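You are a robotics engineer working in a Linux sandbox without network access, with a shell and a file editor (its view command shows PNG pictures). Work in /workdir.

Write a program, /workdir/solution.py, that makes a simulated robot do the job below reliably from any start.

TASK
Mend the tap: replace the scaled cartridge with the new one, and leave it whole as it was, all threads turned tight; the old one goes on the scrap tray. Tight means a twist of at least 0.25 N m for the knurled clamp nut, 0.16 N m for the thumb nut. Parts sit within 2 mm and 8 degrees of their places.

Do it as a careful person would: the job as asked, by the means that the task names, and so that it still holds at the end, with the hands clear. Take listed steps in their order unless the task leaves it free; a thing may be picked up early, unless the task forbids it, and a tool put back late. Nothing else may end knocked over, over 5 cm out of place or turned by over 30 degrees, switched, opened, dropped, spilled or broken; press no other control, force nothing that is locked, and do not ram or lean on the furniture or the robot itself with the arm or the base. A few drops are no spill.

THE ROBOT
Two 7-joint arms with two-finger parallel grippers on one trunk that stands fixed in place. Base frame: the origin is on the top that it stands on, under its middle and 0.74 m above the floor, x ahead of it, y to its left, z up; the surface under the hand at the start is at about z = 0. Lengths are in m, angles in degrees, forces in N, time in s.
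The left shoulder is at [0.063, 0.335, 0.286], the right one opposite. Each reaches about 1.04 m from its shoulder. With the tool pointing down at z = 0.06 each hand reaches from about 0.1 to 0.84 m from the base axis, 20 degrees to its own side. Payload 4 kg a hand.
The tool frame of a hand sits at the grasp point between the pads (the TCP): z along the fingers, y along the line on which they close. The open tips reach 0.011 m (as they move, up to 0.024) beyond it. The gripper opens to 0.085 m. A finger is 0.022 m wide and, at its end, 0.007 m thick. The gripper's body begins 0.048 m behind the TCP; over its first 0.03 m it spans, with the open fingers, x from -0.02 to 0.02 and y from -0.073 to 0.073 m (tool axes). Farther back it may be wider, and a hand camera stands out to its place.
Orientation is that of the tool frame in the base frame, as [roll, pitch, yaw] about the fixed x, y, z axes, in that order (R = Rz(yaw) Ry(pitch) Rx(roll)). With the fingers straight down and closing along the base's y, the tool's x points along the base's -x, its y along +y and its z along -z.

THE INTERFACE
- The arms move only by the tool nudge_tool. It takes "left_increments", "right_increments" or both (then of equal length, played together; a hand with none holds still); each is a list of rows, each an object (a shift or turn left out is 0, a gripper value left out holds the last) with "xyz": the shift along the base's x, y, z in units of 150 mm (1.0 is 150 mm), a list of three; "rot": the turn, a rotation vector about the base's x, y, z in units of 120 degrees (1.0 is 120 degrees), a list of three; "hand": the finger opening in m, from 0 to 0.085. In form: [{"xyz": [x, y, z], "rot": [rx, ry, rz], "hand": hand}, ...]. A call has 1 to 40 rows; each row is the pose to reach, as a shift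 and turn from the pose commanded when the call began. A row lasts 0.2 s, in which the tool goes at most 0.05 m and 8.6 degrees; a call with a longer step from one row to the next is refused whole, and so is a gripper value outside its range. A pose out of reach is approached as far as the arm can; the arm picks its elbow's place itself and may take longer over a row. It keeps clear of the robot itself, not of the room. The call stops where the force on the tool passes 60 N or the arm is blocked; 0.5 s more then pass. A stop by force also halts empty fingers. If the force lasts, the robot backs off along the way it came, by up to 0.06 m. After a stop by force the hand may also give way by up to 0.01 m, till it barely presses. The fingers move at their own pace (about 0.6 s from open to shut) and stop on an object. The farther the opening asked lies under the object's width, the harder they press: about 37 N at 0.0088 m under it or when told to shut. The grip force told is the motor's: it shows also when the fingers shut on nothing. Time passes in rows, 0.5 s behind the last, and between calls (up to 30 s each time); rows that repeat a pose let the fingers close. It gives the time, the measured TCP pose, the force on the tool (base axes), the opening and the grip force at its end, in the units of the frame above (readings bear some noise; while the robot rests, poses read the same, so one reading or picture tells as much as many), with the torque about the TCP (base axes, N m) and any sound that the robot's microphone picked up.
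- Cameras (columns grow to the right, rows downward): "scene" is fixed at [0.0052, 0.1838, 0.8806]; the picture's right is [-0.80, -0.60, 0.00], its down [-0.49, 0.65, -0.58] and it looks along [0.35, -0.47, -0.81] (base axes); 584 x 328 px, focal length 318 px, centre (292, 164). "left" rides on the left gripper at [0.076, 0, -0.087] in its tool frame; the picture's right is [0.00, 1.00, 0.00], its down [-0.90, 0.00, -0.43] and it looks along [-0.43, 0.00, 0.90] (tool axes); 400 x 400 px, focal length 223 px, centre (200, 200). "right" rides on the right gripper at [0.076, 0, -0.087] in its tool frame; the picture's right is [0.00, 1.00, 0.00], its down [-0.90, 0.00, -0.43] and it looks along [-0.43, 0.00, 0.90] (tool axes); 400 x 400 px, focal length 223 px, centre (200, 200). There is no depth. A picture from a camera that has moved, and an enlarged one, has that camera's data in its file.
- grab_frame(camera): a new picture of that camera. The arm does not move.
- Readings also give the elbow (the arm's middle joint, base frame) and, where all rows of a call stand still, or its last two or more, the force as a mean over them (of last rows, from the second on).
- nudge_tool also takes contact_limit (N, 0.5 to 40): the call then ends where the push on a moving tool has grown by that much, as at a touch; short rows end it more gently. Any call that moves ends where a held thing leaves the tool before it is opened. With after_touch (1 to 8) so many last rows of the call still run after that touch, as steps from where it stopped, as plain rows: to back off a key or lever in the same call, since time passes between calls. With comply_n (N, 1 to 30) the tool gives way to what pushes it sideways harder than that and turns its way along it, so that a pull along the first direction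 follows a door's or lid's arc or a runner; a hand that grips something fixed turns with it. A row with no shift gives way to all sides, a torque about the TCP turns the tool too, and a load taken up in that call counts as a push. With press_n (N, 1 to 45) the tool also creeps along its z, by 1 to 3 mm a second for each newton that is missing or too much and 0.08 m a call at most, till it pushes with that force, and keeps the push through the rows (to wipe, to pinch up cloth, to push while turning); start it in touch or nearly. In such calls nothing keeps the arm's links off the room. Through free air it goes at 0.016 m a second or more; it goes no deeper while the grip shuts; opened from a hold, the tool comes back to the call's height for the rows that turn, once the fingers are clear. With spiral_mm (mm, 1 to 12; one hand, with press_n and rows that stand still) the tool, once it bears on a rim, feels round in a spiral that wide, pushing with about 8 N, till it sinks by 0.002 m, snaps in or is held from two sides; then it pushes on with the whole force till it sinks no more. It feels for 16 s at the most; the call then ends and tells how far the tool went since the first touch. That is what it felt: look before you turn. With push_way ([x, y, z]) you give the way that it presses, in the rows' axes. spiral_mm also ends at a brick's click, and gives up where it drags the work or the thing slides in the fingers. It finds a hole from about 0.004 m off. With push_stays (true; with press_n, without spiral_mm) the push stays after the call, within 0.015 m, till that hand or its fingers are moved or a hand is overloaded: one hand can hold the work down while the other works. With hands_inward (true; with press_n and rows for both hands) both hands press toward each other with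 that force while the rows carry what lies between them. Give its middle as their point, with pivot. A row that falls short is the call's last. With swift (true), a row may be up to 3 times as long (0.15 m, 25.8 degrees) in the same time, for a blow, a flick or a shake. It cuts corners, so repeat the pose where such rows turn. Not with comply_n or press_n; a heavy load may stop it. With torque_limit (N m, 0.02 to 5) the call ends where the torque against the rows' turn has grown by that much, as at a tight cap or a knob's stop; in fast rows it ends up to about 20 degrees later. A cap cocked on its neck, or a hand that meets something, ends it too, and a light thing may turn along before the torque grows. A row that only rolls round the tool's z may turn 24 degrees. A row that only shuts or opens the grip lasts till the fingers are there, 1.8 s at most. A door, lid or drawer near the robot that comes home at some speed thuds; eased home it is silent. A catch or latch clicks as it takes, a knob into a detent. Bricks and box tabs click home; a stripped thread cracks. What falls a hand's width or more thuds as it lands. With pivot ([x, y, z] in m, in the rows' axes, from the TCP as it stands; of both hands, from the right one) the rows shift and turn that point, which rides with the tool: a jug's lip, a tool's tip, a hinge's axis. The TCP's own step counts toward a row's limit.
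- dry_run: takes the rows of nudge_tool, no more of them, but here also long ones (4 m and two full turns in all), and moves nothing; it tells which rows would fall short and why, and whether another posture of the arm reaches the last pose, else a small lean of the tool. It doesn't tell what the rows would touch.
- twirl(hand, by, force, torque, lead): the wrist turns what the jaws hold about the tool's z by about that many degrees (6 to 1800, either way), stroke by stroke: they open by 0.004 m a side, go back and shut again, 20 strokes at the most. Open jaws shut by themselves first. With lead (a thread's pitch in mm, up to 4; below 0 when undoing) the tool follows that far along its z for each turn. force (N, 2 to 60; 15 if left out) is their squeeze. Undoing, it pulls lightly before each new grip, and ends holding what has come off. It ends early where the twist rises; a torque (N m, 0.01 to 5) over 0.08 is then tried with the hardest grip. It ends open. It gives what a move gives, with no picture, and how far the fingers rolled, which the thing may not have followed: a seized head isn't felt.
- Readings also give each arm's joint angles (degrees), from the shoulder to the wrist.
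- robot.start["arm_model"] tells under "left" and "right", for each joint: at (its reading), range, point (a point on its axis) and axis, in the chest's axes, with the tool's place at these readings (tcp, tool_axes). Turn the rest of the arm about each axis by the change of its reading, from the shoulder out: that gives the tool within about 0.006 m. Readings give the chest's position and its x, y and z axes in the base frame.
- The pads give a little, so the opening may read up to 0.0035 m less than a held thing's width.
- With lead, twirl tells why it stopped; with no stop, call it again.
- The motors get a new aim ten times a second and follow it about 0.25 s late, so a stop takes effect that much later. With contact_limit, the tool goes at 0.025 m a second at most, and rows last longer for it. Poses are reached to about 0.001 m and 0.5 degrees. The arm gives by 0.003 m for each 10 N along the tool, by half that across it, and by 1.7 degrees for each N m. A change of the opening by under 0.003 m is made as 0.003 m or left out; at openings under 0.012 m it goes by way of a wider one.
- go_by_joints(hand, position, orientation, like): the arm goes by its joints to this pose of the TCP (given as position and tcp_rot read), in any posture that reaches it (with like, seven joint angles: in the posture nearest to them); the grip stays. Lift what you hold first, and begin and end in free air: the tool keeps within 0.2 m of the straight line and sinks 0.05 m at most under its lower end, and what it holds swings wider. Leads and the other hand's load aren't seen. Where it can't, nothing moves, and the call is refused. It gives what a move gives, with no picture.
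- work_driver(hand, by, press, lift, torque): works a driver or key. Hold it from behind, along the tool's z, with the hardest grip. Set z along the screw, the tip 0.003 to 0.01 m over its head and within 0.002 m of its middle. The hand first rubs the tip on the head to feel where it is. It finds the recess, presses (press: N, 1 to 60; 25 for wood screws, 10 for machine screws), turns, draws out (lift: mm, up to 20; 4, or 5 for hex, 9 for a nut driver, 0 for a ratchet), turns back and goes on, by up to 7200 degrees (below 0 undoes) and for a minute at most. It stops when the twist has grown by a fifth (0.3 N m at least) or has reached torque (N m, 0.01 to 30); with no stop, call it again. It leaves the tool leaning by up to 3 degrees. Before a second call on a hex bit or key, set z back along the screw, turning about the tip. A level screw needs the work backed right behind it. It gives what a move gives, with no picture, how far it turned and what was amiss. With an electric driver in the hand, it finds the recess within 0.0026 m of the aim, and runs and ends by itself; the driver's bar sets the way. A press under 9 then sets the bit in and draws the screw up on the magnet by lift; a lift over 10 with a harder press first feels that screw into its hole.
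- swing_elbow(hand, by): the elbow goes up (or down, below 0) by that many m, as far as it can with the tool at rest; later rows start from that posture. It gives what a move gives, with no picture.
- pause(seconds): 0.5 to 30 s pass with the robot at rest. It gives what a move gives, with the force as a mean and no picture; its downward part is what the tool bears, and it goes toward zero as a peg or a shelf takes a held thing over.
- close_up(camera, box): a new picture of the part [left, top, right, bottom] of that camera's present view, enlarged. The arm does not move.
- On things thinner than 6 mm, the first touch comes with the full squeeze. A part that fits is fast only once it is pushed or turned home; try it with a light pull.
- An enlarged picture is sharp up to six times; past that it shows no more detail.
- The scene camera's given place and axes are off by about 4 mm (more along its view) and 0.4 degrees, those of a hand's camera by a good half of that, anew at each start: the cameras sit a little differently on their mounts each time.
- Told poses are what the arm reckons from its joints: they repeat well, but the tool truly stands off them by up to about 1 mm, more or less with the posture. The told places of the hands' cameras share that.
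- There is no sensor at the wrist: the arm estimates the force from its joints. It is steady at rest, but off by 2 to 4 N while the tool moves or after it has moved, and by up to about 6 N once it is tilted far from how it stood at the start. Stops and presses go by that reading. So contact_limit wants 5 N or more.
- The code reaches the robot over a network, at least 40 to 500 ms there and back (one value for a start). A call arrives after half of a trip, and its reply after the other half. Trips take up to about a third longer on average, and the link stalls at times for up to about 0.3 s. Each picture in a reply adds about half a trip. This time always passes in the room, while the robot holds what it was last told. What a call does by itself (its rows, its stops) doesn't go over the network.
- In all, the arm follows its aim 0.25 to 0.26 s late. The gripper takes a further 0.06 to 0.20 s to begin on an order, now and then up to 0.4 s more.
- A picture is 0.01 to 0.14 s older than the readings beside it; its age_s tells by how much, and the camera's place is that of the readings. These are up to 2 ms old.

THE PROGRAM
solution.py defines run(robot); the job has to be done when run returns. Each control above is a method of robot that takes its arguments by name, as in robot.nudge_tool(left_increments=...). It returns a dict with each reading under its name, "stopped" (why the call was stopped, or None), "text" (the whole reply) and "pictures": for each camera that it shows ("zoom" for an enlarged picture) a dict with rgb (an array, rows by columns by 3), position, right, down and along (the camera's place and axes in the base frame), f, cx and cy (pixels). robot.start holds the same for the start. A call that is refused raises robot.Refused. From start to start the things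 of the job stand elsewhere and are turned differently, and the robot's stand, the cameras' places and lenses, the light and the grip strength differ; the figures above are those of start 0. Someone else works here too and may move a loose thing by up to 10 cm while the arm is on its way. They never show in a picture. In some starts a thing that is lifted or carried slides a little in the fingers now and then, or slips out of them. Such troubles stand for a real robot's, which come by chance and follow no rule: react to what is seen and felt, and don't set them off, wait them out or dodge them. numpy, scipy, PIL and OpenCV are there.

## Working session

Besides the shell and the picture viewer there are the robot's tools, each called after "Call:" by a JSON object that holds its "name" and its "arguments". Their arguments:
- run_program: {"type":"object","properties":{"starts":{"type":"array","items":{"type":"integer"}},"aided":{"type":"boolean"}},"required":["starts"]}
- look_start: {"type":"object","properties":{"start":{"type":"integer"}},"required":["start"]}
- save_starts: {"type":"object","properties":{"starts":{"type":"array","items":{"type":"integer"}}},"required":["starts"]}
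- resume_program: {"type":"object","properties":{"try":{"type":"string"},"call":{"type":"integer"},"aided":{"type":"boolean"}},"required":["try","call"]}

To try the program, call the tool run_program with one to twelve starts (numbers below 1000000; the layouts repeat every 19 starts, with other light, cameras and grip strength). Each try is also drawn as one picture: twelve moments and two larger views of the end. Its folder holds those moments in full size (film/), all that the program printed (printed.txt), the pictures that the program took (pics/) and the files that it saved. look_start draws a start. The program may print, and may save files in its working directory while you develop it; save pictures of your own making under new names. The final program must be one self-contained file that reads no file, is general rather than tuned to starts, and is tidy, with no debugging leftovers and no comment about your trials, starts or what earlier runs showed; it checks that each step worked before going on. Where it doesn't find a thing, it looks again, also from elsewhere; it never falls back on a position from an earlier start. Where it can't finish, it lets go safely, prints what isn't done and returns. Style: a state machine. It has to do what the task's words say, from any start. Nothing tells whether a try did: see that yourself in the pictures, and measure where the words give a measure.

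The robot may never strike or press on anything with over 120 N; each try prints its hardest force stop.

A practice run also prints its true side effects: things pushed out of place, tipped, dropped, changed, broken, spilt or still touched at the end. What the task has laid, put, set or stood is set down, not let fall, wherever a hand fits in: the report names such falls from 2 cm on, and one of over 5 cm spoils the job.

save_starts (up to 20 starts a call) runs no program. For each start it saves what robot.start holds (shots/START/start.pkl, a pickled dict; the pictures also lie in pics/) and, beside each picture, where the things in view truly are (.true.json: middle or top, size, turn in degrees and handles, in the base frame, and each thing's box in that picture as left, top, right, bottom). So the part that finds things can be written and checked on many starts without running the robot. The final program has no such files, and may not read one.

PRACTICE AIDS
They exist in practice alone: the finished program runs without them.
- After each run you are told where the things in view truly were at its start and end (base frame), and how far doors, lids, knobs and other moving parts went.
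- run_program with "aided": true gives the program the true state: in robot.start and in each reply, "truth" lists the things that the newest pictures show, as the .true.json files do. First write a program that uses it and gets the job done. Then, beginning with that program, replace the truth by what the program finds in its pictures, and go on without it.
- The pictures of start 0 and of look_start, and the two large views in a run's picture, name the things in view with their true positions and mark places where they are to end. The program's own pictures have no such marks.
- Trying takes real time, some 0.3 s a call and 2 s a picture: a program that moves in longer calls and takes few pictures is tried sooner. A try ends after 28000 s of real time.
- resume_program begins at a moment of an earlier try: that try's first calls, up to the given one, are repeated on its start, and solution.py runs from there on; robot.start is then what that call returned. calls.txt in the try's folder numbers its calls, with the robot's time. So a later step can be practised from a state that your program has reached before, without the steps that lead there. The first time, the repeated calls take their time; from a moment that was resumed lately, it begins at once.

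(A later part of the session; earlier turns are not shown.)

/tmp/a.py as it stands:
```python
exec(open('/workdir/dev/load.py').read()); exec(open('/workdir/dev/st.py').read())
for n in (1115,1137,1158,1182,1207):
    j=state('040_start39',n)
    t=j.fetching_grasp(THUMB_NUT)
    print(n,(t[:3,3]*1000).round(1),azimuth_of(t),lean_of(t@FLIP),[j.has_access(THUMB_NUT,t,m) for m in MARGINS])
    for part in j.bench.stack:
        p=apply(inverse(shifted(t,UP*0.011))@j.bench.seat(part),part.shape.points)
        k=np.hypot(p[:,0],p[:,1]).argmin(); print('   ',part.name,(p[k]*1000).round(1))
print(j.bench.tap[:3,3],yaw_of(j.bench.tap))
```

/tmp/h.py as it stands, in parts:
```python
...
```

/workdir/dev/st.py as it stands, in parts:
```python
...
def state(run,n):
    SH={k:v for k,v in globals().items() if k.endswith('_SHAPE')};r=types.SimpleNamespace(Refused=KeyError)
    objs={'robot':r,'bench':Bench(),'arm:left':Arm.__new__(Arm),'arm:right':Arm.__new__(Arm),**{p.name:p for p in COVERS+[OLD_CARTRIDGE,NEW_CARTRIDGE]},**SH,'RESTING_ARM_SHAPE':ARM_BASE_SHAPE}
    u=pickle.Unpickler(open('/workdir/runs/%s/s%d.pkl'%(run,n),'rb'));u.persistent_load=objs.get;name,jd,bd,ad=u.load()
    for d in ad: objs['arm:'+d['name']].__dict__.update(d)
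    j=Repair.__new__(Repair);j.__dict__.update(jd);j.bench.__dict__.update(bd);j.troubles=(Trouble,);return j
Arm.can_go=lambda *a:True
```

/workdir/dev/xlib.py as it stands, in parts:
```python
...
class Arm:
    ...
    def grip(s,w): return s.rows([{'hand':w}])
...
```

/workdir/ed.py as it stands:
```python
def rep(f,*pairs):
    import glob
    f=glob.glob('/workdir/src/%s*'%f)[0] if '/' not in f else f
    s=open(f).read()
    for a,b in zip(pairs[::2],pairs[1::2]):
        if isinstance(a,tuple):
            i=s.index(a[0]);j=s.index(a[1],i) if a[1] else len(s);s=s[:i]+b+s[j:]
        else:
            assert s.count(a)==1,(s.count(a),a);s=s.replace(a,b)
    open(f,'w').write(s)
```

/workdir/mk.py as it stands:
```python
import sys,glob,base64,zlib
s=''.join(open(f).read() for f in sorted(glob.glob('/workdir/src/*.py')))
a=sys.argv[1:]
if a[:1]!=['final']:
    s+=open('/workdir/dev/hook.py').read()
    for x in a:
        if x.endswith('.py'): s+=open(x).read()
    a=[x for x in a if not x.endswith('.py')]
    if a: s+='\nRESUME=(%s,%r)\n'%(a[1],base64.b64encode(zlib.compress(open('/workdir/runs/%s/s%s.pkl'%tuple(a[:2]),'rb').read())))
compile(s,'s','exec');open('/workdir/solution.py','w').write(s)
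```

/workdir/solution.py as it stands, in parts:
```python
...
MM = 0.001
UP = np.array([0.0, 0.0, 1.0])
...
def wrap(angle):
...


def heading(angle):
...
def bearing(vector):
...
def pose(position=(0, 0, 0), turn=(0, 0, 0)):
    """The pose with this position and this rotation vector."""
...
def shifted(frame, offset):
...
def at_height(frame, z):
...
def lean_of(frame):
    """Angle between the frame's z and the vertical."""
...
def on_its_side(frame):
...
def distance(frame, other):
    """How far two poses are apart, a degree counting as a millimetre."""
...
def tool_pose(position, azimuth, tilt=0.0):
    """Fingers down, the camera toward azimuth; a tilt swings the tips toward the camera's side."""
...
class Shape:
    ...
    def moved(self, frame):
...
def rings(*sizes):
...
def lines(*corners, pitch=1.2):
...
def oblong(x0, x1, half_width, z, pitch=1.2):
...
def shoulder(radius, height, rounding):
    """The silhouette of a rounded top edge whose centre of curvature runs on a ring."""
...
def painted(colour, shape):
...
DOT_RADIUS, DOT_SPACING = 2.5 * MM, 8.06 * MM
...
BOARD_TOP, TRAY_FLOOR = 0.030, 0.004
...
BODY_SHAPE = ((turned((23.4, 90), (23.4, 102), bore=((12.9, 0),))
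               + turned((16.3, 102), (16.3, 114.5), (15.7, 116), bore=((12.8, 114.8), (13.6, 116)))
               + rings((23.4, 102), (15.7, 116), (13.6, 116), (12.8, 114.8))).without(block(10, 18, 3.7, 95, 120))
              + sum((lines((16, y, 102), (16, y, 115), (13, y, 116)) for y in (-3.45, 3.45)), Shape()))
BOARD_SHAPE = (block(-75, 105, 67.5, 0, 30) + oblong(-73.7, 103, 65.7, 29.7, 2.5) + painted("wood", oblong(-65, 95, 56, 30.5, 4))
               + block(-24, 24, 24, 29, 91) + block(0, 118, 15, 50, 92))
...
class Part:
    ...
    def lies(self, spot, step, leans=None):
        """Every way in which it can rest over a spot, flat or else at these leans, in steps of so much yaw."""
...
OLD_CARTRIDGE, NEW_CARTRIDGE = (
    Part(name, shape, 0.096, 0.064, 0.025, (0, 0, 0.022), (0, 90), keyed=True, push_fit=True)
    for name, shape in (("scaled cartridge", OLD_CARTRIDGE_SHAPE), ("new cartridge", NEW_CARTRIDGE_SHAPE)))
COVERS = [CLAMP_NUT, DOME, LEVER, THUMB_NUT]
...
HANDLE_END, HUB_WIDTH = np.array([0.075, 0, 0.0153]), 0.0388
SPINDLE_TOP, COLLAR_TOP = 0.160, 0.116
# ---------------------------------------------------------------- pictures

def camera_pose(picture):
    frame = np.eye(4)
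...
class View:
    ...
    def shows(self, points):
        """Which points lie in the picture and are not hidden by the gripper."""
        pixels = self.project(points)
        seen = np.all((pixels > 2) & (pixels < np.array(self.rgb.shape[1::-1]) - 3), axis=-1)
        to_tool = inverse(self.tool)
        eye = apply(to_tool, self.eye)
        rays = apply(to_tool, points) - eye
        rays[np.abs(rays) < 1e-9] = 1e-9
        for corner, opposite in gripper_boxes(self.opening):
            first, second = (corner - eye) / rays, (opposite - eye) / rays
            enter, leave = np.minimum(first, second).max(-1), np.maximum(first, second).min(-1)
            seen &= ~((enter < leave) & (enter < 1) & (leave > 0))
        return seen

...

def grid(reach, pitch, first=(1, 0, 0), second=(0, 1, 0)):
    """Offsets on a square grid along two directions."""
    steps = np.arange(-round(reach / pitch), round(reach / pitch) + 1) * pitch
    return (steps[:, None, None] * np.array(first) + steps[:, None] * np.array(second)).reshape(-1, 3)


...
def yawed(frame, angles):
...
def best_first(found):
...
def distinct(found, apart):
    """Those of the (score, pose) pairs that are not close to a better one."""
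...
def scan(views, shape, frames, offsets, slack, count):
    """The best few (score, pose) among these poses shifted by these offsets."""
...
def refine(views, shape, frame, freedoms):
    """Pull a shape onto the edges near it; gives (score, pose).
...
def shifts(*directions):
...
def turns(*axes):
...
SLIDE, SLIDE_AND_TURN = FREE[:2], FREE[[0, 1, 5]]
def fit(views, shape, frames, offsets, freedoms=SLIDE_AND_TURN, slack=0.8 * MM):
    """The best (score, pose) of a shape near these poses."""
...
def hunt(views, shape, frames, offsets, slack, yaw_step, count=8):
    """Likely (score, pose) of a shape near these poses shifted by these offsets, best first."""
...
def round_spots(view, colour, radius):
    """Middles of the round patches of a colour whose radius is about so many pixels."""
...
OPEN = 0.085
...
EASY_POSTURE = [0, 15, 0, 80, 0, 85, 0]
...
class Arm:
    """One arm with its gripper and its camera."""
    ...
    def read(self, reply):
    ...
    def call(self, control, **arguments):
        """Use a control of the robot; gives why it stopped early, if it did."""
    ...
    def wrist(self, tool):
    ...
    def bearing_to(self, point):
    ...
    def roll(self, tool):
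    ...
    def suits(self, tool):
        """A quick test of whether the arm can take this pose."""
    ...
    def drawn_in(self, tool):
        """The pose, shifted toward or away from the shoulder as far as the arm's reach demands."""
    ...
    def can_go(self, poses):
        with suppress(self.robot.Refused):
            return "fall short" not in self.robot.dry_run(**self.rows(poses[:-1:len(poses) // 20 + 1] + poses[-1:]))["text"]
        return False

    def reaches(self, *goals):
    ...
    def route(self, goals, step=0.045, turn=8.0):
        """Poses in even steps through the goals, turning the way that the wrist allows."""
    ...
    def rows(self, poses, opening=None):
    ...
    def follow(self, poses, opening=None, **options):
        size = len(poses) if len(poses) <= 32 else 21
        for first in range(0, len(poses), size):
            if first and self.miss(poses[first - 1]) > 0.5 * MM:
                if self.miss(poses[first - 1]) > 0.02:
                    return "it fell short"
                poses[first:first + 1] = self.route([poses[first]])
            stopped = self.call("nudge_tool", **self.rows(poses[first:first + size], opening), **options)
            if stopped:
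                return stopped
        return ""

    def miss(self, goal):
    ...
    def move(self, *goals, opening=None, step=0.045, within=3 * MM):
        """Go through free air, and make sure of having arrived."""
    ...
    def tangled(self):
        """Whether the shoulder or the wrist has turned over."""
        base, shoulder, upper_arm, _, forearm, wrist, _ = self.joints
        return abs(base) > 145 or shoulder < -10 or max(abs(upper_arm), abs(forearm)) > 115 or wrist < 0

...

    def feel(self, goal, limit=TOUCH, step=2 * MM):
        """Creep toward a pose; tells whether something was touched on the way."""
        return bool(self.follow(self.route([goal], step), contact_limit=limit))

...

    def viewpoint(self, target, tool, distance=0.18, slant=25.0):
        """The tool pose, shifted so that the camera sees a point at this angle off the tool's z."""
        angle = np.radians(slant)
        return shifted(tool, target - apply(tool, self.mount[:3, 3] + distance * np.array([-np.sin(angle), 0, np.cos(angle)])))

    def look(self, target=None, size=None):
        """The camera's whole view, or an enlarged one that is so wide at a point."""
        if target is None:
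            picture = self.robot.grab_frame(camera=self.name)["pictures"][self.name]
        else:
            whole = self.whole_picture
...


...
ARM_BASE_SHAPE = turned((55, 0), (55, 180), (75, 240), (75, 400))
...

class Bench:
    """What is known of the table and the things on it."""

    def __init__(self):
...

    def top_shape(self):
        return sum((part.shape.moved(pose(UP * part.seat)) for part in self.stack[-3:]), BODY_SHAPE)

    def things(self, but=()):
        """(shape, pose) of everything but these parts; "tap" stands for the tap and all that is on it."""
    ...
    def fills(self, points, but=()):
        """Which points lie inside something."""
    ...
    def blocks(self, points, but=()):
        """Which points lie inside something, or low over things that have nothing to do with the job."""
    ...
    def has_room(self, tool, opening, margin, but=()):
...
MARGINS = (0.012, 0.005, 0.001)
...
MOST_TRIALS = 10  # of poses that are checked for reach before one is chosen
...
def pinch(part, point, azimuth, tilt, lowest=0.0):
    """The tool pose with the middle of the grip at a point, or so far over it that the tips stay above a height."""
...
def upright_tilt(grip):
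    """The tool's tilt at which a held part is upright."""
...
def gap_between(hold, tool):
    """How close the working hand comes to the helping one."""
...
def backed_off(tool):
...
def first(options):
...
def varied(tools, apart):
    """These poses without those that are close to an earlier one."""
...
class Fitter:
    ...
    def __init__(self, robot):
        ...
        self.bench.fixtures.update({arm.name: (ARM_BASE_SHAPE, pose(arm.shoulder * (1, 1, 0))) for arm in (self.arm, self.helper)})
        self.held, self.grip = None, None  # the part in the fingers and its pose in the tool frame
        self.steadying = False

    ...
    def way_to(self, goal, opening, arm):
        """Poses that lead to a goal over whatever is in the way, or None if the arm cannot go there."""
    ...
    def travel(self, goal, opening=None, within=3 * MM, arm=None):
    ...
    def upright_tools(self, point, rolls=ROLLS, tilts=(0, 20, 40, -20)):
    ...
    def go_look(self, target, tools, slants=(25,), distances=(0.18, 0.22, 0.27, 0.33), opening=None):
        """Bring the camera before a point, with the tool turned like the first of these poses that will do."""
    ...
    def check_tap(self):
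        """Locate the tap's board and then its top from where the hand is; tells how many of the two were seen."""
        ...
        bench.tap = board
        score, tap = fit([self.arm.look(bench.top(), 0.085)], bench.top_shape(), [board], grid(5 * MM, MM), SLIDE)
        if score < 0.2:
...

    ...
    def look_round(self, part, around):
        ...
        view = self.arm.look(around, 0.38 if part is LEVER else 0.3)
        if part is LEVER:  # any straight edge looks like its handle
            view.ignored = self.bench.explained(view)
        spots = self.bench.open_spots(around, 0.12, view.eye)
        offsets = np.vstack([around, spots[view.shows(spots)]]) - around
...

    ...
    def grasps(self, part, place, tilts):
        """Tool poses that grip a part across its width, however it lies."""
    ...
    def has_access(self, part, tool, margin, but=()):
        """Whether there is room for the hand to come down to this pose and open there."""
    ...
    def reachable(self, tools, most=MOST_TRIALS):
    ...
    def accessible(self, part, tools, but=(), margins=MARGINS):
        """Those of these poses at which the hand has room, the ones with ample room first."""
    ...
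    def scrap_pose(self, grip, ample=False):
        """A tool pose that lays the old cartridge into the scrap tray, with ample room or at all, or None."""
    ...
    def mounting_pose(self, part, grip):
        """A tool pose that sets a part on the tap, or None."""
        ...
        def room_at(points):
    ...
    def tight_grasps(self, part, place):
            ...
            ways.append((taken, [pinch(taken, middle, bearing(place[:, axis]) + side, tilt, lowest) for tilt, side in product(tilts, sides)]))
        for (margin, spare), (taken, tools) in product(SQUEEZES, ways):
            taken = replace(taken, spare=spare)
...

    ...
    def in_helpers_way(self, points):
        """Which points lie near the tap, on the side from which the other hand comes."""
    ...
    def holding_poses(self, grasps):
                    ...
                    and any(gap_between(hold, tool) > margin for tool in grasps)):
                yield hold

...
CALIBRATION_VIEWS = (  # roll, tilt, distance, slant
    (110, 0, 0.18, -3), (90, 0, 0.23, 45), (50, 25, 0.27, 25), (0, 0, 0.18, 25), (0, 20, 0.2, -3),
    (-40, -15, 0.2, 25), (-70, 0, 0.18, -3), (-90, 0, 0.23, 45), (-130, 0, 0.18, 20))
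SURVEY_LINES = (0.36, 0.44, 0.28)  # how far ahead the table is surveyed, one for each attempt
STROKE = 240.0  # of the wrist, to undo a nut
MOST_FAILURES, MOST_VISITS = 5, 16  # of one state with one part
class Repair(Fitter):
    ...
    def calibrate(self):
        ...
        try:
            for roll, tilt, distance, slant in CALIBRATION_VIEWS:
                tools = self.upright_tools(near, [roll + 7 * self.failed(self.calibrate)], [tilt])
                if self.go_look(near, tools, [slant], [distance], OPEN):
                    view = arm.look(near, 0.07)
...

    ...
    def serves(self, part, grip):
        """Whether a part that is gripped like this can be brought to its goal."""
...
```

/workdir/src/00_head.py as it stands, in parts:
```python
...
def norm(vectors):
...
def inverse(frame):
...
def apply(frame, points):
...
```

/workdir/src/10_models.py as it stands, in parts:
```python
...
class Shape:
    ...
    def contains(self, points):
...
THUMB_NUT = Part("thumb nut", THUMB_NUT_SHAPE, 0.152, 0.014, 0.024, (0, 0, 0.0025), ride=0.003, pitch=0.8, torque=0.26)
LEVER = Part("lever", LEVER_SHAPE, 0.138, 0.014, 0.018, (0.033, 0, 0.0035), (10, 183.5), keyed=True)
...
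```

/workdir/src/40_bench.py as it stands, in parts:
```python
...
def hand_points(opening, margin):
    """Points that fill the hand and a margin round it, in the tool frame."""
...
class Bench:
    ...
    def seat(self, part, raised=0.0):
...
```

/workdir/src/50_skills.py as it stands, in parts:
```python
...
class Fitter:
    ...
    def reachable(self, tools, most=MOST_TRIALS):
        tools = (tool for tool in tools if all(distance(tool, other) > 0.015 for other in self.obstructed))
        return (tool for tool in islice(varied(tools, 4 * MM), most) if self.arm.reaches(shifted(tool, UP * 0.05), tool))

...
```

```bash
cd /workdir && sed -i 's/j=Repair.__new__(Repair);/j=Repair.__new__(Repair);j.obstructed=[];/' dev/st.py && python /tmp/h.py > /tmp/h1.txt; diff /tmp/h0.txt /tmp/h1.txt; python /tmp/a.py | grep -v "^   "
```

```text
1,22c1,22
< 033_start100 |  155   0 hold  -40 gap 16 |  155   0 hold  -40 gap 16
< 033_start101 |  150   0 hold  -40 gap 19 |  -50  20 hold  -59 gap 21
< 033_start102 | -150   0 hold   50 gap 12 | -150   0 hold   50 gap 13
< 033_start103 |  147   0 hold  -50 gap 14 |  147   0 hold  -50 gap 15
< 033_start104 |  155   0 hold  -40 gap 16 |  155   0 hold  -40 gap 16
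< 033_start105 |  155   0 hold  -40 gap 16 |  155   0 hold  -39 gap 17
< 033_start106 |  150   0 hold  -40 gap 19 |  150   0 hold  -50 gap 12
< 033_start107 |  147   0 hold  -50 gap 14 |  -53  10 hold  -50 gap 25
< 033_start108 |  155   0 hold  -40 gap 16 |  155   0 hold  -40 gap 16
< 033_start109 |  155   0 hold  -30 gap 13 |  -65   0 hold  -60 gap 9
< 033_start110 |  154   0 hold  -40 gap 16 |  155   0 hold  -40 gap 16
< 033_start111 |  146   0 hold  -50 gap 15 |  -54  10 hold  -49 gap 24
< 036_start38 |  157   0 hold  -39 gap 14 |  -43  10 hold  -59 gap 18
< 036_start39 |  149   0 hold  -40 gap 20 |  149   0 hold  -40 gap 20
< 036_start40 | -158   0 hold   15 gap 21 | -158   0 hold   15 gap 22
< 036_start41 | -150   0 hold   49 gap 13 | -150   0 hold   50 gap 13
< 036_start42 |   70   0 hold   70 gap 6 |   70  10 hold   71 gap 25
< 036_start44 |  150   0 hold  -40 gap 19 |  -50  20 hold  -60 gap 20
< 036_start46 |  147   0 hold  -50 gap 14 |  147   0 hold  -50 gap 14
< 036_start49 |  150   0 hold  -30 gap 16 |  150   0 hold  -50 gap 12
< 036_start55 |  149   0 hold  -50 gap 13 |  149   0 hold  -50 gap 13
< 036_start56 |  157   0 hold  -40 gap 14 |  -43  10 hold  -60 gap 18
---
> 033_start100 |  -65   0 hold  -60 gap 8 |  155   0 hold  -30 gap 14
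> 033_start101 |  -70   0 hold  -60 gap 5 |  -30  20 hold  -39 gap 16
> 033_start102 |   50   0 hold   60 gap 5 | -150   0 hold   40 gap 12
> 033_start103 |  -33   0 hold  -50 gap 7 |  147   0 hold  -40 gap 14
> 033_start104 |  -65   0 hold  -60 gap 8 |  155   0 hold  -30 gap 14
> 033_start105 |  -65   0 hold  -60 gap 8 |  155   0 hold  -29 gap 15
> 033_start106 |  -70   0 hold  -60 gap 5 |  150   0 hold  -50 gap 6
> 033_start107 |  -53   0 hold  -50 gap 7 |  -33  10 hold  -40 gap 17
> 033_start108 |  -65   0 hold  -60 gap 8 |  155   0 hold  -30 gap 14
> 033_start109 |  -65   0 hold  -60 gap 8 |  -65   0 hold  -60 gap 9
> 033_start110 |  -66   0 hold  -60 gap 8 |  155   0 hold  -30 gap 14
> 033_start111 |  -54   0 hold  -50 gap 8 |  -34  10 hold  -39 gap 18
> 036_start38 |  -63   0 hold  -59 gap 7 |  -23  10 hold  -29 gap 17
> 036_start39 |  149   0 hold  -50 gap 7 |  149   0 hold  -40 gap 12
> 036_start40 |   22   0 hold   15 gap 7 | -158   0 hold   15 gap 13
> 036_start41 |   50   0 hold   59 gap 6 | -150   0 hold   40 gap 12
> 036_start42 |   70   0 hold   70 gap 6 |   70  10 hold   71 gap 20
> 036_start44 |  -70   0 hold  -60 gap 5 |  -50  20 hold  -60 gap 16
> 036_start46 |  147   0 hold  -50 gap 7 |  147   0 hold  -40 gap 14
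> 036_start49 |  -70   0 hold  -60 gap 5 |  150   0 hold  -50 gap 6
> 036_start55 |  149   0 hold  -50 gap 7 |  149   0 hold  -40 gap 13
> 036_start56 |  -43   0 hold  -60 gap 7 |  -23  10 hold  -30 gap 16
1115 [250.5 -30.   55.6] 37.17356214669357 0.0 [False, False, True]
1137 [250.6 -29.9  55.6] 37.188103307633114 0.0 [False, False, True]
1158 [250.7 -29.7  55.6] 37.21312979787923 0.0 [False, False, True]
1182 [250.5 -30.2  55.6] 37.158862223034724 0.0 [False, False, True]
1207 [250.4 -30.1  55.6] 37.14545191111539 0.0 [False, False, True]
[ 0.2087 -0.0888 -0.0004] 179.57622813955027
```

```bash
cd /workdir && python - <<'E'
from ed import rep
rep('40','((-0.054, -0.03, -0.125), (-0.04, 0.03, -0.083))','((-0.053, -0.02, -0.1), (-0.04, 0.02, -0.084))')
E
python /tmp/h.py > /tmp/h1.txt; paste /tmp/h0.txt /tmp/h1.txt | cut -c1-170; cat >> /tmp/a.py <<'E'
P=hand_points(THUMB_NUT.opening,0.001);W=apply(t,P);q=apply(inverse(j.bench.seat(LEVER)),W);k=np.argsort(norm(q-[0,0,0.007]))[:5];print(P[k],q[k],LEVER.shape.contains(q[k]))
E
python /tmp/a.py | tail -12
```

```text
033_start100 |  155   0 hold  -40 gap 16 |  155   0 hold  -40 gap 16	033_start100 |  155   0 hold  -30 gap 14 |  155   0 hold  -40 gap 14
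033_start101 |  150   0 hold  -40 gap 19 |  -50  20 hold  -59 gap 21	033_start101 |  150   0 hold  -30 gap 17 |  -30  20 hold  -49 gap 14
033_start102 | -150   0 hold   50 gap 12 | -150   0 hold   50 gap 13	033_start102 | -150   0 hold   30 gap 17 | -150   0 hold   40 gap 16
033_start103 |  147   0 hold  -50 gap 14 |  147   0 hold  -50 gap 15	033_start103 |  147   0 hold  -40 gap 13 |  147   0 hold  -50 gap 12
033_start104 |  155   0 hold  -40 gap 16 |  155   0 hold  -40 gap 16	033_start104 |  155   0 hold  -30 gap 15 |  155   0 hold  -40 gap 14
033_start105 |  155   0 hold  -40 gap 16 |  155   0 hold  -39 gap 17	033_start105 |  155   0 hold  -30 gap 15 |  155   0 hold  -39 gap 14
033_start106 |  150   0 hold  -40 gap 19 |  150   0 hold  -50 gap 12	033_start106 |  150   0 hold  -30 gap 12 |  150   0 hold  -30 gap 12
033_start107 |  147   0 hold  -50 gap 14 |  -53  10 hold  -50 gap 25	033_start107 |  147   0 hold  -40 gap 13 |  -53  10 hold  -50 gap 22
033_start108 |  155   0 hold  -40 gap 16 |  155   0 hold  -40 gap 16	033_start108 |  155   0 hold  -30 gap 15 |  155   0 hold  -40 gap 13
033_start109 |  155   0 hold  -30 gap 13 |  -65   0 hold  -60 gap 9	033_start109 |  -65   0 hold  -60 gap 9 |  -65   0 hold  -60 gap 9
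033_start110 |  154   0 hold  -40 gap 16 |  155   0 hold  -40 gap 16	033_start110 |  154   0 hold  -30 gap 15 |  155   0 hold  -40 gap 13
033_start111 |  146   0 hold  -50 gap 15 |  -54  10 hold  -49 gap 24	033_start111 |  146   0 hold  -40 gap 14 |  -54  10 hold  -49 gap 21
036_start38 |  157   0 hold  -39 gap 14 |  -43  10 hold  -59 gap 18	036_start38 |  157   0 hold  -29 gap 13 |  -43  10 hold  -59 gap 15
036_start39 |  149   0 hold  -40 gap 20 |  149   0 hold  -40 gap 20	036_start39 |  149   0 hold  -40 gap 12 |  149   0 hold  -40 gap 17
036_start40 | -158   0 hold   15 gap 21 | -158   0 hold   15 gap 22	036_start40 | -158   0 hold   15 gap 13 | -158   0 hold   15 gap 17
036_start41 | -150   0 hold   49 gap 13 | -150   0 hold   50 gap 13	036_start41 | -150   0 hold   59 gap 6 | -150   0 hold   40 gap 16
036_start42 |   70   0 hold   70 gap 6 |   70  10 hold   71 gap 25	036_start42 |   70   0 hold   70 gap 6 |   70  10 hold   71 gap 24
036_start44 |  150   0 hold  -40 gap 19 |  -50  20 hold  -60 gap 20	036_start44 |  150   0 hold  -30 gap 17 |  -50  20 hold  -60 gap 19
036_start46 |  147   0 hold  -50 gap 14 |  147   0 hold  -50 gap 14	036_start46 |  147   0 hold  -40 gap 13 |  147   0 hold  -50 gap 12
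036_start49 |  150   0 hold  -30 gap 16 |  150   0 hold  -50 gap 12	036_start49 |  150   0 hold  -30 gap 12 |  150   0 hold  -30 gap 12
036_start55 |  149   0 hold  -50 gap 13 |  149   0 hold  -50 gap 13	036_start55 |  149   0 hold  -30 gap 17 |  149   0 hold  -40 gap 17
036_start56 |  157   0 hold  -40 gap 14 |  -43  10 hold  -60 gap 18	036_start56 |  157   0 hold  -30 gap 13 |  -43  10 hold  -60 gap 15
    dome cover [ 42.4  34.3 -26.4]
    lever [ 51.6  37.2 -61.3]
[ 0.2087 -0.0888 -0.0004] 179.57622813955027
[[ 0.07    0.026  -0.074 ]
 [ 0.07    0.026  -0.0913]
 [ 0.0855  0.026  -0.074 ]
 [ 0.0545  0.026  -0.074 ]
 [ 0.041   0.041  -0.079 ]] [[-0.0225 -0.0027  0.0046]
 [-0.0221 -0.0057  0.0217]
 [-0.0245  0.0124  0.0073]
 [-0.0205 -0.0179  0.002 ]
 [-0.0038 -0.0299  0.0045]] [False False False False False]
```

```bash
cd /workdir && python mk.py final && cat > dev/lint.py <<'E'
import ast,re,collections
s=open('/workdir/solution.py').read();t=ast.parse(s)
loads=collections.Counter(n.id for n in ast.walk(t) if isinstance(n,ast.Name) and isinstance(n.ctx,ast.Load))
attrs=collections.Counter(n.attr for n in ast.walk(t) if isinstance(n,ast.Attribute) and isinstance(n.ctx,ast.Load))
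top=set()
for n in t.body:
    if isinstance(n,(ast.Import,ast.ImportFrom)): top|={a.asname or a.name for a in n.names}
    elif isinstance(n,(ast.FunctionDef,ast.ClassDef)): top.add(n.name)
    elif isinstance(n,ast.Assign): top|={x.id for tt in n.targets for x in ast.walk(tt) if isinstance(x,ast.Name)}
print('unused top',[x for x in top if not loads[x]])
for c in t.body:
    if isinstance(c,ast.ClassDef): print(c.name,'unused',[f.name for f in c.body if isinstance(f,ast.FunctionDef) and not attrs[f.name] and not f.name.startswith('__')])
print('attrs set, unread',{n.attr for n in ast.walk(t) if isinstance(n,ast.Attribute) and isinstance(n.ctx,ast.Store) and not attrs[n.attr]})
for f in ast.walk(t):
    if isinstance(f,ast.FunctionDef):
        st={n.id for n in ast.walk(f) if isinstance(n,ast.Name) and isinstance(n.ctx,ast.Store)}|{a.arg for a in f.args.args}
        ld={n.id for n in ast.walk(f) if isinstance(n,ast.Name) and isinstance(n.ctx,ast.Load)}
        if st-ld-{'_'}: print(f.name,'unused local',st-ld-{'_'})
        if st&top: print(f.name,'shadows',st&top)
L=s.split('\n');print(len(L),'lines;',[sum(len(l)>k for l in L) for k in (100,110,120,130)])
for i,l in enumerate(L):
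    if len(l)>120: print(i+1,len(l),l.strip())
E
python dev/lint.py
```

```text
unused top ['run']
Trouble unused []
Shape unused []
Part unused []
View unused []
Arm unused []
Bench unused []
Fitter unused []
Repair unused []
attrs set, unread set()
grid shadows {'first'}
shows shadows {'first'}
follow shadows {'first'}
tangled shadows {'shoulder'}
viewpoint shadows {'distance'}
calibrate shadows {'distance'}
1917 lines; [197, 100, 43, 12]
189 123 return lines(*[(x, side * half_width, z) for x, side in ((x0, -1), (x1, -1), (x1, 1), (x0, 1), (x0, -1))], pitch=pitch)
254 124 + rings((19.4, 0), (19.4, 12.1), (18, 14)) + oblong(-4.8, 4.8, 4.8, 14, 0.6) + oblong(-4.8, 4.8, 4.8, 0, 0.6)
269 123 NEW_CARTRIDGE_SHAPE = (OLD_CARTRIDGE_SHAPE + rings((12.5, 4), (12.5, 7)) + painted("blue", rings((12.6, 14), (10.7, 34.1)))
275 129 BOARD_SHAPE = (block(-75, 105, 67.5, 0, 30) + oblong(-73.7, 103, 65.7, 29.7, 2.5) + painted("wood", oblong(-65, 95, 56, 30.5, 4))
462 129 _, labels, sizes, _ = cv2.connectedComponentsWithStats(cv2.erode((light & ~edges).astype(np.uint8), np.ones((5, 5))))
592 125 return best_first(refine(views, shape, frame, freedoms) for _, frame in scan(views, shape, frames, offsets, slack, 4))[0]
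659 122 reds, blues = ([spot for shade in (colour, f"pale {colour}") for spot in round_spots(view, shade, DOT_RADIUS * scale)]
761 124 return "fall short" not in self.robot.dry_run(**self.rows(poses[:-1:len(poses) // 20 + 1] + poses[-1:]))["text"]
831 136 self.follow(self.route([at_height(self.tool, max(self.tool[2, 3], 0.22)), self.drawn_in(at_height(self.tool, 0.4))], 0.028))
839 138 self.call("go_by_joints", hand=self.name, position=tool[:3, 3].tolist(), orientation=angles.tolist(), like=list(like))
863 127 return shifted(tool, target - apply(tool, self.mount[:3, 3] + distance * np.array([-np.sin(angle), 0, np.cos(angle)])))
946 123 return points[:, 2].min() > -1.5 * abs(margin) and not self.blocks(np.maximum(points, (-9, -9, 7 * MM)), but).any()
951 125 heights = [height * self.fills(ground + UP * (height - 1.8 * MM), self.places) for height in (TRAY_FLOOR, BOARD_TOP)]
1017 123 return shifted(pitched @ pose(turn=UP * (180 * round(spin / 180) if part is LEVER else spin)), grip[:3, 3] * (1, 0, 1))
1023 125 options = [(index, wrap(upright_tilt(grip) + sense * lean)) for index, lean in enumerate(part.leans) for sense in senses]
1059 125 self.arm, self.helper = sorted((Arm(robot, name) for name in ("left", "right")), key=lambda arm: abs(arm.tool[1, 3]))
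1061 131 self.bench.fixtures.update({arm.name: (ARM_BASE_SHAPE, pose(arm.shoulder * (1, 1, 0))) for arm in (self.arm, self.helper)})
1116 127 goals = (goal for goal in goals if self.arm.suits(goal) and self.bench.has_room(shifted(goal, -clearance), OPEN, 0.01))
1117 127 way = first(filter(None, (self.way_to(goal, opening, self.arm) for goal in islice(varied(goals, 0.035), MOST_TRIALS))))
1128 121 self.travel(self.arm.drawn_in(tool_pose((ahead, across, 0.37), 0)), None if self.held else OPEN, within=0.02)
1134 126 sides = sorted(((70, 40, 100, 10), (-70, -40, -100, -10)), key=lambda rolls: -rolls[0] * self.arm.roll(self.arm.tool))
1139 130 frames = [frame for tile in grid(reach - 0.1, 0.2) for frame in yawed(pose(around * (1, 1, 0) + tile), range(0, 180, 12))]
1155 133 score, board = hunt([self.arm.look()], BOARD_SHAPE, yawed(bench.tap, (-8, -4, 0, 4, 8)), grid(0.02, 4 * MM), 3 * MM, 4, 3)[0]
1169 122 if self.go_look(top, tools + self.upright_tools(top), slants, opening=opening) and self.check_tap() >= enough:
1183 131 unmoved = fit([view], part.shape, [place], grid(1.5 * MM, 0.5 * MM, across, sideways), shifts(across) + settling, 0.4 * MM)
1186 132 slid = fit([view], part.shape, frames, grid(0.014, MM, forward, along), shifts(forward, along) + turns(sideways) + settling)
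1205 126 below = sum((other.shape.moved(pose(UP * other.seat)) for other in self.bench.stack if other is not part), BODY_SHAPE)
1232 123 for score, place in distinct(hunt([view], part.shape, part.lies(around, 10), offsets, 2.5 * MM, 10, 16), 0.03)[:2]:
1257 122 return all(self.arm.suits(each) and self.bench.has_room(each, part.opening, margin, (part, *but)) for each in way)
1261 121 return (tool for tool in islice(varied(tools, 4 * MM), most) if self.arm.reaches(shifted(tool, UP * 0.05), tool))
1315 133 if room_at(apply(tool, load)) > 0.012 and room_at(apply(tool, hand)) > 0 and self.has_access(part, tool, MARGINS[0]):
1319 125 """(the part as the fingers take it, tool pose) for a part that is hemmed in: as usual, by its ends or by its hub."""
1325 132 width, axis, sides = (part.height, 2, (90, -90)) if on_its_side(place) else (HUB_WIDTH, 0, (0, 180, 35, -35, 145, -145))
1327 142 ways.append((taken, [pinch(taken, middle, bearing(place[:, axis]) + side, tilt, lowest) for tilt, side in product(tilts, sides)]))
1356 127 hold = tool_pose(tap[:3, 3] + 0.022 * heading(azimuth) + UP * BOARD_TOP, azimuth, tilt) @ pose((-0.011, 0, -0.011))
1357 134 if (self.helper.suits(hold) and all(self.bench.has_room(each, OPEN, margin, ["tap"]) for each in (hold, backed_off(hold)))
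1430 122 self.helper.move(shifted(self.helper.tool, UP * 0.012), backed_off(self.helper.tool), step=0.02, within=0.025)
1494 125 stray = first(part for part in COVERS if part in bench.places and self.in_helpers_way(bench.places[part][:3, 3]))
1528 128 self.arm, self.helper = sorted((self.arm, self.helper), key=lambda arm: abs(norm(tap[:2, 3] - arm.shoulder[:2]) - 0.53))
1644 123 return (self.scrap_pose(grip, ample=True) if part is OLD_CARTRIDGE else self.mounting_pose(part, grip)) is not None
1714 135 tilts = np.roll((0, 10, 20, 26, 35, -10, -20, -30, 45, 55, 63), 1 - self.visits["fetch", part] if part is OLD_CARTRIDGE else 0)
1717 135 best = first(tool for tool in self.reachable(self.accessible(part, tools), 60) if self.serves(part, inverse(tool) @ place))
1755 121 tools = [pinch(nothing, point, bearing(way) + side, tilt) for tilt in (0, 25, -25) for side in (90, -90, 0, 180)]
```

```bash
cd /workdir && rm -rf dev/src_bak2 && cp -r src dev/src_bak2 && python - <<'E'
from ed import rep
rep('10','''    return lines(*[(x, side * half_width, z) for x, side in ((x0, -1), (x1, -1), (x1, 1), (x0, 1), (x0, -1))], pitch=pitch)''',
'''    corners = [(x, side * half_width, z) for x, side in ((x0, -1), (x1, -1), (x1, 1), (x0, 1))]
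    return lines(*corners, corners[0], pitch=pitch)''',
'''               + rings((19.4, 0), (19.4, 12.1), (18, 14)) + oblong(-4.8, 4.8, 4.8, 14, 0.6) + oblong(-4.8, 4.8, 4.8, 0, 0.6)''',
'''               + rings((19.4, 0), (19.4, 12.1), (18, 14))
               + oblong(-4.8, 4.8, 4.8, 14, 0.6) + oblong(-4.8, 4.8, 4.8, 0, 0.6)''',
'''rings((12.5, 4), (12.5, 7)) + painted("blue",''','''rings((12.5, 4), (12.5, 7))
                       + painted("blue",''',
'''oblong(-73.7, 103, 65.7, 29.7, 2.5) + painted("wood", oblong(-65, 95, 56, 30.5, 4))
''','''oblong(-73.7, 103, 65.7, 29.7, 2.5)
               + painted("wood", oblong(-65, 95, 56, 30.5, 4))
''',
'''SPINDLE_TOP, COLLAR_TOP = 0.160, 0.116
''','''SPINDLE_TOP, COLLAR_TOP = 0.160, 0.116


''')
rep('20','''            _, labels, sizes, _ = cv2.connectedComponentsWithStats(cv2.erode((light & ~edges).astype(np.uint8), np.ones((5, 5))))''',
'''            plain = cv2.erode((light & ~edges).astype(np.uint8), np.ones((5, 5)))
            _, labels, sizes, _ = cv2.connectedComponentsWithStats(plain)''',
'''            first, second = (corner - eye) / rays, (opposite - eye) / rays
            enter, leave = np.minimum(first, second).max(-1), np.maximum(first, second).min(-1)''',
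'''            crossings = (corner - eye) / rays, (opposite - eye) / rays
            enter, leave = np.minimum(*crossings).max(-1), np.maximum(*crossings).min(-1)''')
rep('22','''    return best_first(refine(views, shape, frame, freedoms) for _, frame in scan(views, shape, frames, offsets, slack, 4))[0]''',
'''    rough = scan(views, shape, frames, offsets, slack, 4)
    return best_first(refine(views, shape, frame, freedoms) for _, frame in rough)[0]''',
'def grid(reach, pitch, first=(1, 0, 0), second=(0, 1, 0)):','def grid(reach, pitch, along=(1, 0, 0), across=(0, 1, 0)):',
'np.array(first) + steps[:, None] * np.array(second))','np.array(along) + steps[:, None] * np.array(across))')
rep('25','''    reds, blues = ([spot for shade in (colour, f"pale {colour}") for spot in round_spots(view, shade, DOT_RADIUS * scale)]
                   for colour in ("red", "blue"))''','''    reds, blues = ([spot for shade in shades for spot in round_spots(view, shade, DOT_RADIUS * scale)]
                   for shades in (("red", "pale red"), ("blue", "pale blue")))''')
rep('30','''        with suppress(self.robot.Refused):
            return "fall short" not in self.robot.dry_run(**self.rows(poses[:-1:len(poses) // 20 + 1] + poses[-1:]))["text"]''',
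'''        thinned = poses[:-1:len(poses) // 20 + 1] + poses[-1:]
        with suppress(self.robot.Refused):
            return "fall short" not in self.robot.dry_run(**self.rows(thinned))["text"]''',
('''        for first in range(0, len(poses), size):''','''            if stopped:
                return stopped'''),'''        for done in range(0, len(poses), size):
            if done and self.miss(poses[done - 1]) > 0.5 * MM:
                if self.miss(poses[done - 1]) > 0.02:
                    return "it fell short"
                poses[done:done + 1] = self.route([poses[done]])
            stopped = self.call("nudge_tool", **self.rows(poses[done:done + size], opening), **options)
''',
('''        base, shoulder, upper_arm, _, forearm, wrist, _ = self.joints''','''    def feel'''),'''        swivel, lift, upper_roll, _, lower_roll, bend, _ = self.joints
        return abs(swivel) > 145 or lift < -10 or max(abs(upper_roll), abs(lower_roll)) > 115 or bend < 0

    def untangle(self):
        """Rise, stretch the wrist and bring the arm back into an easy posture, if it has left it."""
        if self.tangled():
            clear = at_height(self.tool, max(self.tool[2, 3], 0.22))
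            self.follow(self.route([clear, self.drawn_in(at_height(self.tool, 0.4))], 0.028))
        if self.tangled() and self.tool[2, 3] > 0.25:
            ahead = np.clip(self.bearing_to(self.tool[:3, 3]), -40, 40)
            down = tool_pose(self.shoulder * (1, 1, 0) + 0.38 * heading(ahead) + UP * 0.4, ahead)
            level = tool_pose(self.wrist(down), ahead, 75) @ pose(UP * self.hand_length, UP * 90)
            for tool, like in ((level, self.joints), (level, EASY_POSTURE), (down, EASY_POSTURE)):
                angles = Rotation.from_matrix(tool[:3, :3]).as_euler("xyz", degrees=True)
                with suppress(self.robot.Refused):
                    self.call("go_by_joints", hand=self.name, position=tool[:3, 3].tolist(),
                              orientation=angles.tolist(), like=list(like))

''',
('''    def viewpoint(''','''    def look('''),'''    def viewpoint(self, target, tool, away=0.18, slant=25.0):
        """The tool pose, shifted so that the camera sees a point so far away and at this angle off the tool's z."""
        sight = np.array([-np.sin(np.radians(slant)), 0, np.cos(np.radians(slant))])
        return shifted(tool, target - apply(tool, self.mount[:3, 3] + away * sight))

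''')
rep('40','''        return points[:, 2].min() > -1.5 * abs(margin) and not self.blocks(np.maximum(points, (-9, -9, 7 * MM)), but).any()''',
'''        above_table = points[:, 2].min() > -1.5 * abs(margin)
        return above_table and not self.blocks(np.maximum(points, (-np.inf, -np.inf, 7 * MM)), but).any()''',
'''        heights = [height * self.fills(ground + UP * (height - 1.8 * MM), self.places) for height in (TRAY_FLOOR, BOARD_TOP)]''',
'''        heights = [z * self.fills(ground + UP * (z - 1.8 * MM), self.places) for z in (TRAY_FLOOR, BOARD_TOP)]''')
rep('50','''    return shifted(pitched @ pose(turn=UP * (180 * round(spin / 180) if part is LEVER else spin)), grip[:3, 3] * (1, 0, 1))''',
'''    if part is LEVER:
        spin = 180 * round(spin / 180)
    return shifted(pitched @ pose(turn=UP * spin), grip[:3, 3] * (1, 0, 1))''',
'''    options = [(index, wrap(upright_tilt(grip) + sense * lean)) for index, lean in enumerate(part.leans) for sense in senses]''',
'''    options = [(index, wrap(upright_tilt(grip) + sense * lean))
               for index, lean in enumerate(part.leans) for sense in senses]''',
('''        self.arm, self.helper = sorted((Arm(robot''','''        self.held, self.grip = None, None'''),'''        arms = [Arm(robot, name) for name in ("left", "right")]
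        self.arm, self.helper = sorted(arms, key=lambda arm: abs(arm.tool[1, 3]))
        self.bench = Bench()
        self.bench.fixtures.update({arm.name: (ARM_BASE_SHAPE, pose(arm.shoulder * (1, 1, 0))) for arm in arms})
''',
'''        goals = (goal for goal in goals if self.arm.suits(goal) and self.bench.has_room(shifted(goal, -clearance), OPEN, 0.01))
        way = first(filter(None, (self.way_to(goal, opening, self.arm) for goal in islice(varied(goals, 0.035), MOST_TRIALS))))
        if way:''','''        goals = (goal for goal in goals
                 if self.arm.suits(goal) and self.bench.has_room(shifted(goal, -clearance), OPEN, 0.01))
        ways = (self.way_to(goal, opening, self.arm) for goal in islice(varied(goals, 0.035), MOST_TRIALS))
        if way := first(filter(None, ways)):''',
'''            self.travel(self.arm.drawn_in(tool_pose((ahead, across, 0.37), 0)), None if self.held else OPEN, within=0.02)''',
'''            tool = self.arm.drawn_in(tool_pose((ahead, across, 0.37), 0))
            self.travel(tool, None if self.held else OPEN, within=0.02)''',
'''        sides = sorted(((70, 40, 100, 10), (-70, -40, -100, -10)), key=lambda rolls: -rolls[0] * self.arm.roll(self.arm.tool))
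        return [self.arm.look(target, size) for rolls in sides''','''        nearer = np.copysign((70, 40, 100, 10), self.arm.roll(self.arm.tool))
        return [self.arm.look(target, size) for rolls in (nearer, -nearer)''',
'''        frames = [frame for tile in grid(reach - 0.1, 0.2) for frame in yawed(pose(around * (1, 1, 0) + tile), range(0, 180, 12))]''',
'''        spots = around * (1, 1, 0) + grid(reach - 0.1, 0.2)
        frames = [frame for spot in spots for frame in yawed(pose(spot), range(0, 180, 12))]''',
'''        score, board = hunt([self.arm.look()], BOARD_SHAPE, yawed(bench.tap, (-8, -4, 0, 4, 8)), grid(0.02, 4 * MM), 3 * MM, 4, 3)[0]''',
'''        frames = yawed(bench.tap, (-8, -4, 0, 4, 8))
        score, board = hunt([self.arm.look()], BOARD_SHAPE, frames, grid(0.02, 4 * MM), 3 * MM, 4, 3)[0]''',
'''            if self.go_look(top, tools + self.upright_tools(top), slants, opening=opening) and self.check_tap() >= enough:''',
'''            in_view = self.go_look(top, tools + self.upright_tools(top), slants, opening=opening)
            if in_view and self.check_tap() >= enough:''',
'''        unmoved = fit([view], part.shape, [place], grid(1.5 * MM, 0.5 * MM, across, sideways), shifts(across) + settling, 0.4 * MM)''',
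'''        unmoved = fit([view], part.shape, [place], grid(1.5 * MM, 0.5 * MM, across, sideways),
                      shifts(across) + settling, 0.4 * MM)''',
'''        slid = fit([view], part.shape, frames, grid(0.014, MM, forward, along), shifts(forward, along) + turns(sideways) + settling)''',
'''        slid = fit([view], part.shape, frames, grid(0.014, MM, forward, along),
                   shifts(forward, along) + turns(sideways) + settling)''',
'''        below = sum((other.shape.moved(pose(UP * other.seat)) for other in self.bench.stack if other is not part), BODY_SHAPE)''',
'''        below = assembled(other for other in self.bench.stack if other is not part)''',
'''        for score, place in distinct(hunt([view], part.shape, part.lies(around, 10), offsets, 2.5 * MM, 10, 16), 0.03)[:2]:''',
'''        sightings = hunt([view], part.shape, part.lies(around, 10), offsets, 2.5 * MM, 10, 16)
        for score, place in distinct(sightings, 0.03)[:2]:''',
'''        return all(self.arm.suits(each) and self.bench.has_room(each, part.opening, margin, (part, *but)) for each in way)''',
'''        return all(self.arm.suits(each) and self.bench.has_room(each, part.opening, margin, (part, *but))
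                   for each in way)''',
'''        tools = (tool for tool in tools if all(distance(tool, other) > 0.015 for other in self.obstructed))
        return (tool for tool in islice(varied(tools, 4 * MM), most) if self.arm.reaches(shifted(tool, UP * 0.05), tool))''',
'''        """Those among the first of these poses to which the arm can come down."""
        tools = (tool for tool in tools if all(distance(tool, other) > 0.015 for other in self.obstructed))
        tools = islice(varied(tools, 4 * MM), most)
        return (tool for tool in tools if self.arm.reaches(shifted(tool, UP * 0.05), tool))''',
'''                if room_at(apply(tool, load)) > 0.012 and room_at(apply(tool, hand)) > 0 and self.has_access(part, tool, MARGINS[0]):''',
'''                over_bare_table = room_at(apply(tool, load)) > 0.012 and room_at(apply(tool, hand)) > 0
                if over_bare_table and self.has_access(part, tool, MARGINS[0]):''',
'''"""(the part as the fingers take it, tool pose) for a part that is hemmed in: as usual, by its ends or by its hub."""''',
'''"""(the part as it is taken, tool pose) for a part that is hemmed in: as usual, by its ends or by its hub."""''',
('''            width, axis, sides = (part.height, 2, (90, -90))''','''        for (margin, spare), (taken, tools)'''),'''            by_ends, by_hub = (part.height, 2, (90, -90)), (HUB_WIDTH, 0, (0, 180, 35, -35, 145, -145))
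            width, axis, sides = by_ends if on_its_side(place) else by_hub
            taken = replace(part, width=width)
            ways.append((taken, [pinch(taken, middle, bearing(place[:, axis]) + side, tilt, lowest)
                                 for tilt, side in product(tilts, sides)]))
''',
('''            hold = tool_pose(tap[:3, 3] + 0.022''','''                yield hold'''),'''            spot = tap[:3, 3] + 0.022 * heading(azimuth) + UP * BOARD_TOP
            hold = tool_pose(spot, azimuth, tilt) @ pose((-0.011, 0, -0.011))
            room = (self.bench.has_room(each, OPEN, margin, ["tap"]) for each in (hold, backed_off(hold)))
            if self.helper.suits(hold) and all(room) and any(gap_between(hold, tool) > margin for tool in grasps):
''',
'''            self.helper.move(shifted(self.helper.tool, UP * 0.012), backed_off(self.helper.tool), step=0.02, within=0.025)''',
'''            hold = self.helper.tool
            self.helper.move(shifted(hold, UP * 0.012), backed_off(hold), step=0.02, within=0.025)''',
'bench.top_shape()','assembled(bench.stack[-3:])')
rep('50','''        score, tap = fit([self.arm.look(bench.top(), 0.085)], assembled(bench.stack[-3:]), [board], grid(5 * MM, MM), SLIDE)''','''        view = self.arm.look(bench.top(), 0.085)
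        score, tap = fit([view], assembled(bench.stack[-3:]), [board], grid(5 * MM, MM), SLIDE)''')
rep('40','''    def top_shape(self):
        return sum((part.shape.moved(pose(UP * part.seat)) for part in self.stack[-3:]), BODY_SHAPE)

''','','''class Bench:''','''def assembled(parts):
    """The shape of the tap's body with these parts in their seats."""
    return sum((part.shape.moved(pose(UP * part.seat)) for part in parts), BODY_SHAPE)


class Bench:''')
rep('60','''            stray = first(part for part in COVERS if part in bench.places and self.in_helpers_way(bench.places[part][:3, 3]))''',
'''            stray = first(part for part in COVERS
                          if part in bench.places and self.in_helpers_way(bench.places[part][:3, 3]))''',
'''        self.arm, self.helper = sorted((self.arm, self.helper), key=lambda arm: abs(norm(tap[:2, 3] - arm.shoulder[:2]) - 0.53))''',
'''        self.arm, self.helper = sorted((self.arm, self.helper),
                                       key=lambda arm: abs(norm(tap[:2, 3] - arm.shoulder[:2]) - HANDY_REACH))''',
'''STROKE = 240.0''','''HANDY_REACH = 0.53  # from the shoulder to the tap
STROKE = 240.0''',
'''        return (self.scrap_pose(grip, ample=True) if part is OLD_CARTRIDGE else self.mounting_pose(part, grip)) is not None''',
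'''        goal = self.scrap_pose(grip, ample=True) if part is OLD_CARTRIDGE else self.mounting_pose(part, grip)
        return goal is not None''',
'''        tilts = np.roll((0, 10, 20, 26, 35, -10, -20, -30, 45, 55, 63), 1 - self.visits["fetch", part] if part is OLD_CARTRIDGE else 0)
        tools = self.grasps(part, place, tilts)
        if lean_of(place) < 45:
            best = first(tool for tool in self.reachable(self.accessible(part, tools), 60) if self.serves(part, inverse(tool) @ place))''',
'''        tried = self.visits["fetch", part] - 1 if part is OLD_CARTRIDGE else 0
        tools = self.grasps(part, place, np.roll((0, 10, 20, 26, 35, -10, -20, -30, 45, 55, 63), -tried))
        if lean_of(place) < 45:
            usable = self.reachable(self.accessible(part, tools), 60)
            best = first(tool for tool in usable if self.serves(part, inverse(tool) @ place))''',
'''        tools = [pinch(nothing, point, bearing(way) + side, tilt) for tilt in (0, 25, -25) for side in (90, -90, 0, 180)]''',
'''        tools = [pinch(nothing, point, bearing(way) + side, tilt)
                 for tilt, side in product((0, 25, -25), (90, -90, 0, 180))]''',
'for roll, tilt, distance, slant in CALIBRATION_VIEWS:','for roll, tilt, away, slant in CALIBRATION_VIEWS:','[slant], [distance], OPEN)','[slant], [away], OPEN)')
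E
python mk.py final && python dev/lint.py; grep -n -B4 "^# -------" solution.py | grep -v "^--$" | awk -F'[-:]' '{print}' | cut -c1-60 | head -50
```

```text
unused top ['run']
Trouble unused []
Shape unused []
Part unused []
View unused []
Arm unused []
Bench unused []
Fitter unused []
Repair unused []
attrs set, unread set()
1958 lines; [171, 60, 0, 0]
25-class Trouble(Exception):
26-    """A step did not work, but may be tried again."""
27-
28-
29:# -------------------------------------------------------
104-    """Fingers down, the camera toward azimuth; a tilt s
105-    return pose(position, UP * azimuth) @ FLIP @ pose(tu
106-
107-
108:# ------------------------------------------------------
337-HANDLE_END, HUB_WIDTH = np.array([0.075, 0, 0.0153]), 0.
338-SPINDLE_TOP, COLLAR_TOP = 0.160, 0.116
339-
340-
341:# ------------------------------------------------------
470-            self.cache["bare"] = (labels == 1 + sizes[1:
471-        return self.cache["bare"]
472-
473-
474:# ------------------------------------------------------
635-def spun(part, frame):
636-    return [frame @ pose(turn=UP * spin) for spin in (ra
637-
638-
639:# ------------------------------------------------------
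685-    misfit = np.std(result.fun[:-7]) * 0.15 * MM
686-    return pose(result.x[:3] * MM, result.x[3:6]), resul
687-
688-
689:# ------------------------------------------------------
888-            picture = self.robot.close_up(camera=self.na
889-        return View(picture, self.correction, self.tool,
890-
891-
892:# ------------------------------------------------------
1000-        middle = apply(inverse(self.fixtures["scrap tra
1001-        return bool(np.all(np.abs(middle) < (0.05, 0.03
1002-
1003-
1004:# -----------------------------------------------------
1465-            self.helper.move(shifted(hold, UP * 0.012),
1466-            self.rest(self.helper)
1467-
1468-
1469:# -----------------------------------------------------
```

```bash
cd /workdir && python /tmp/h.py | diff - /tmp/h1.txt; python mk.py
```

```text
(no output)
```

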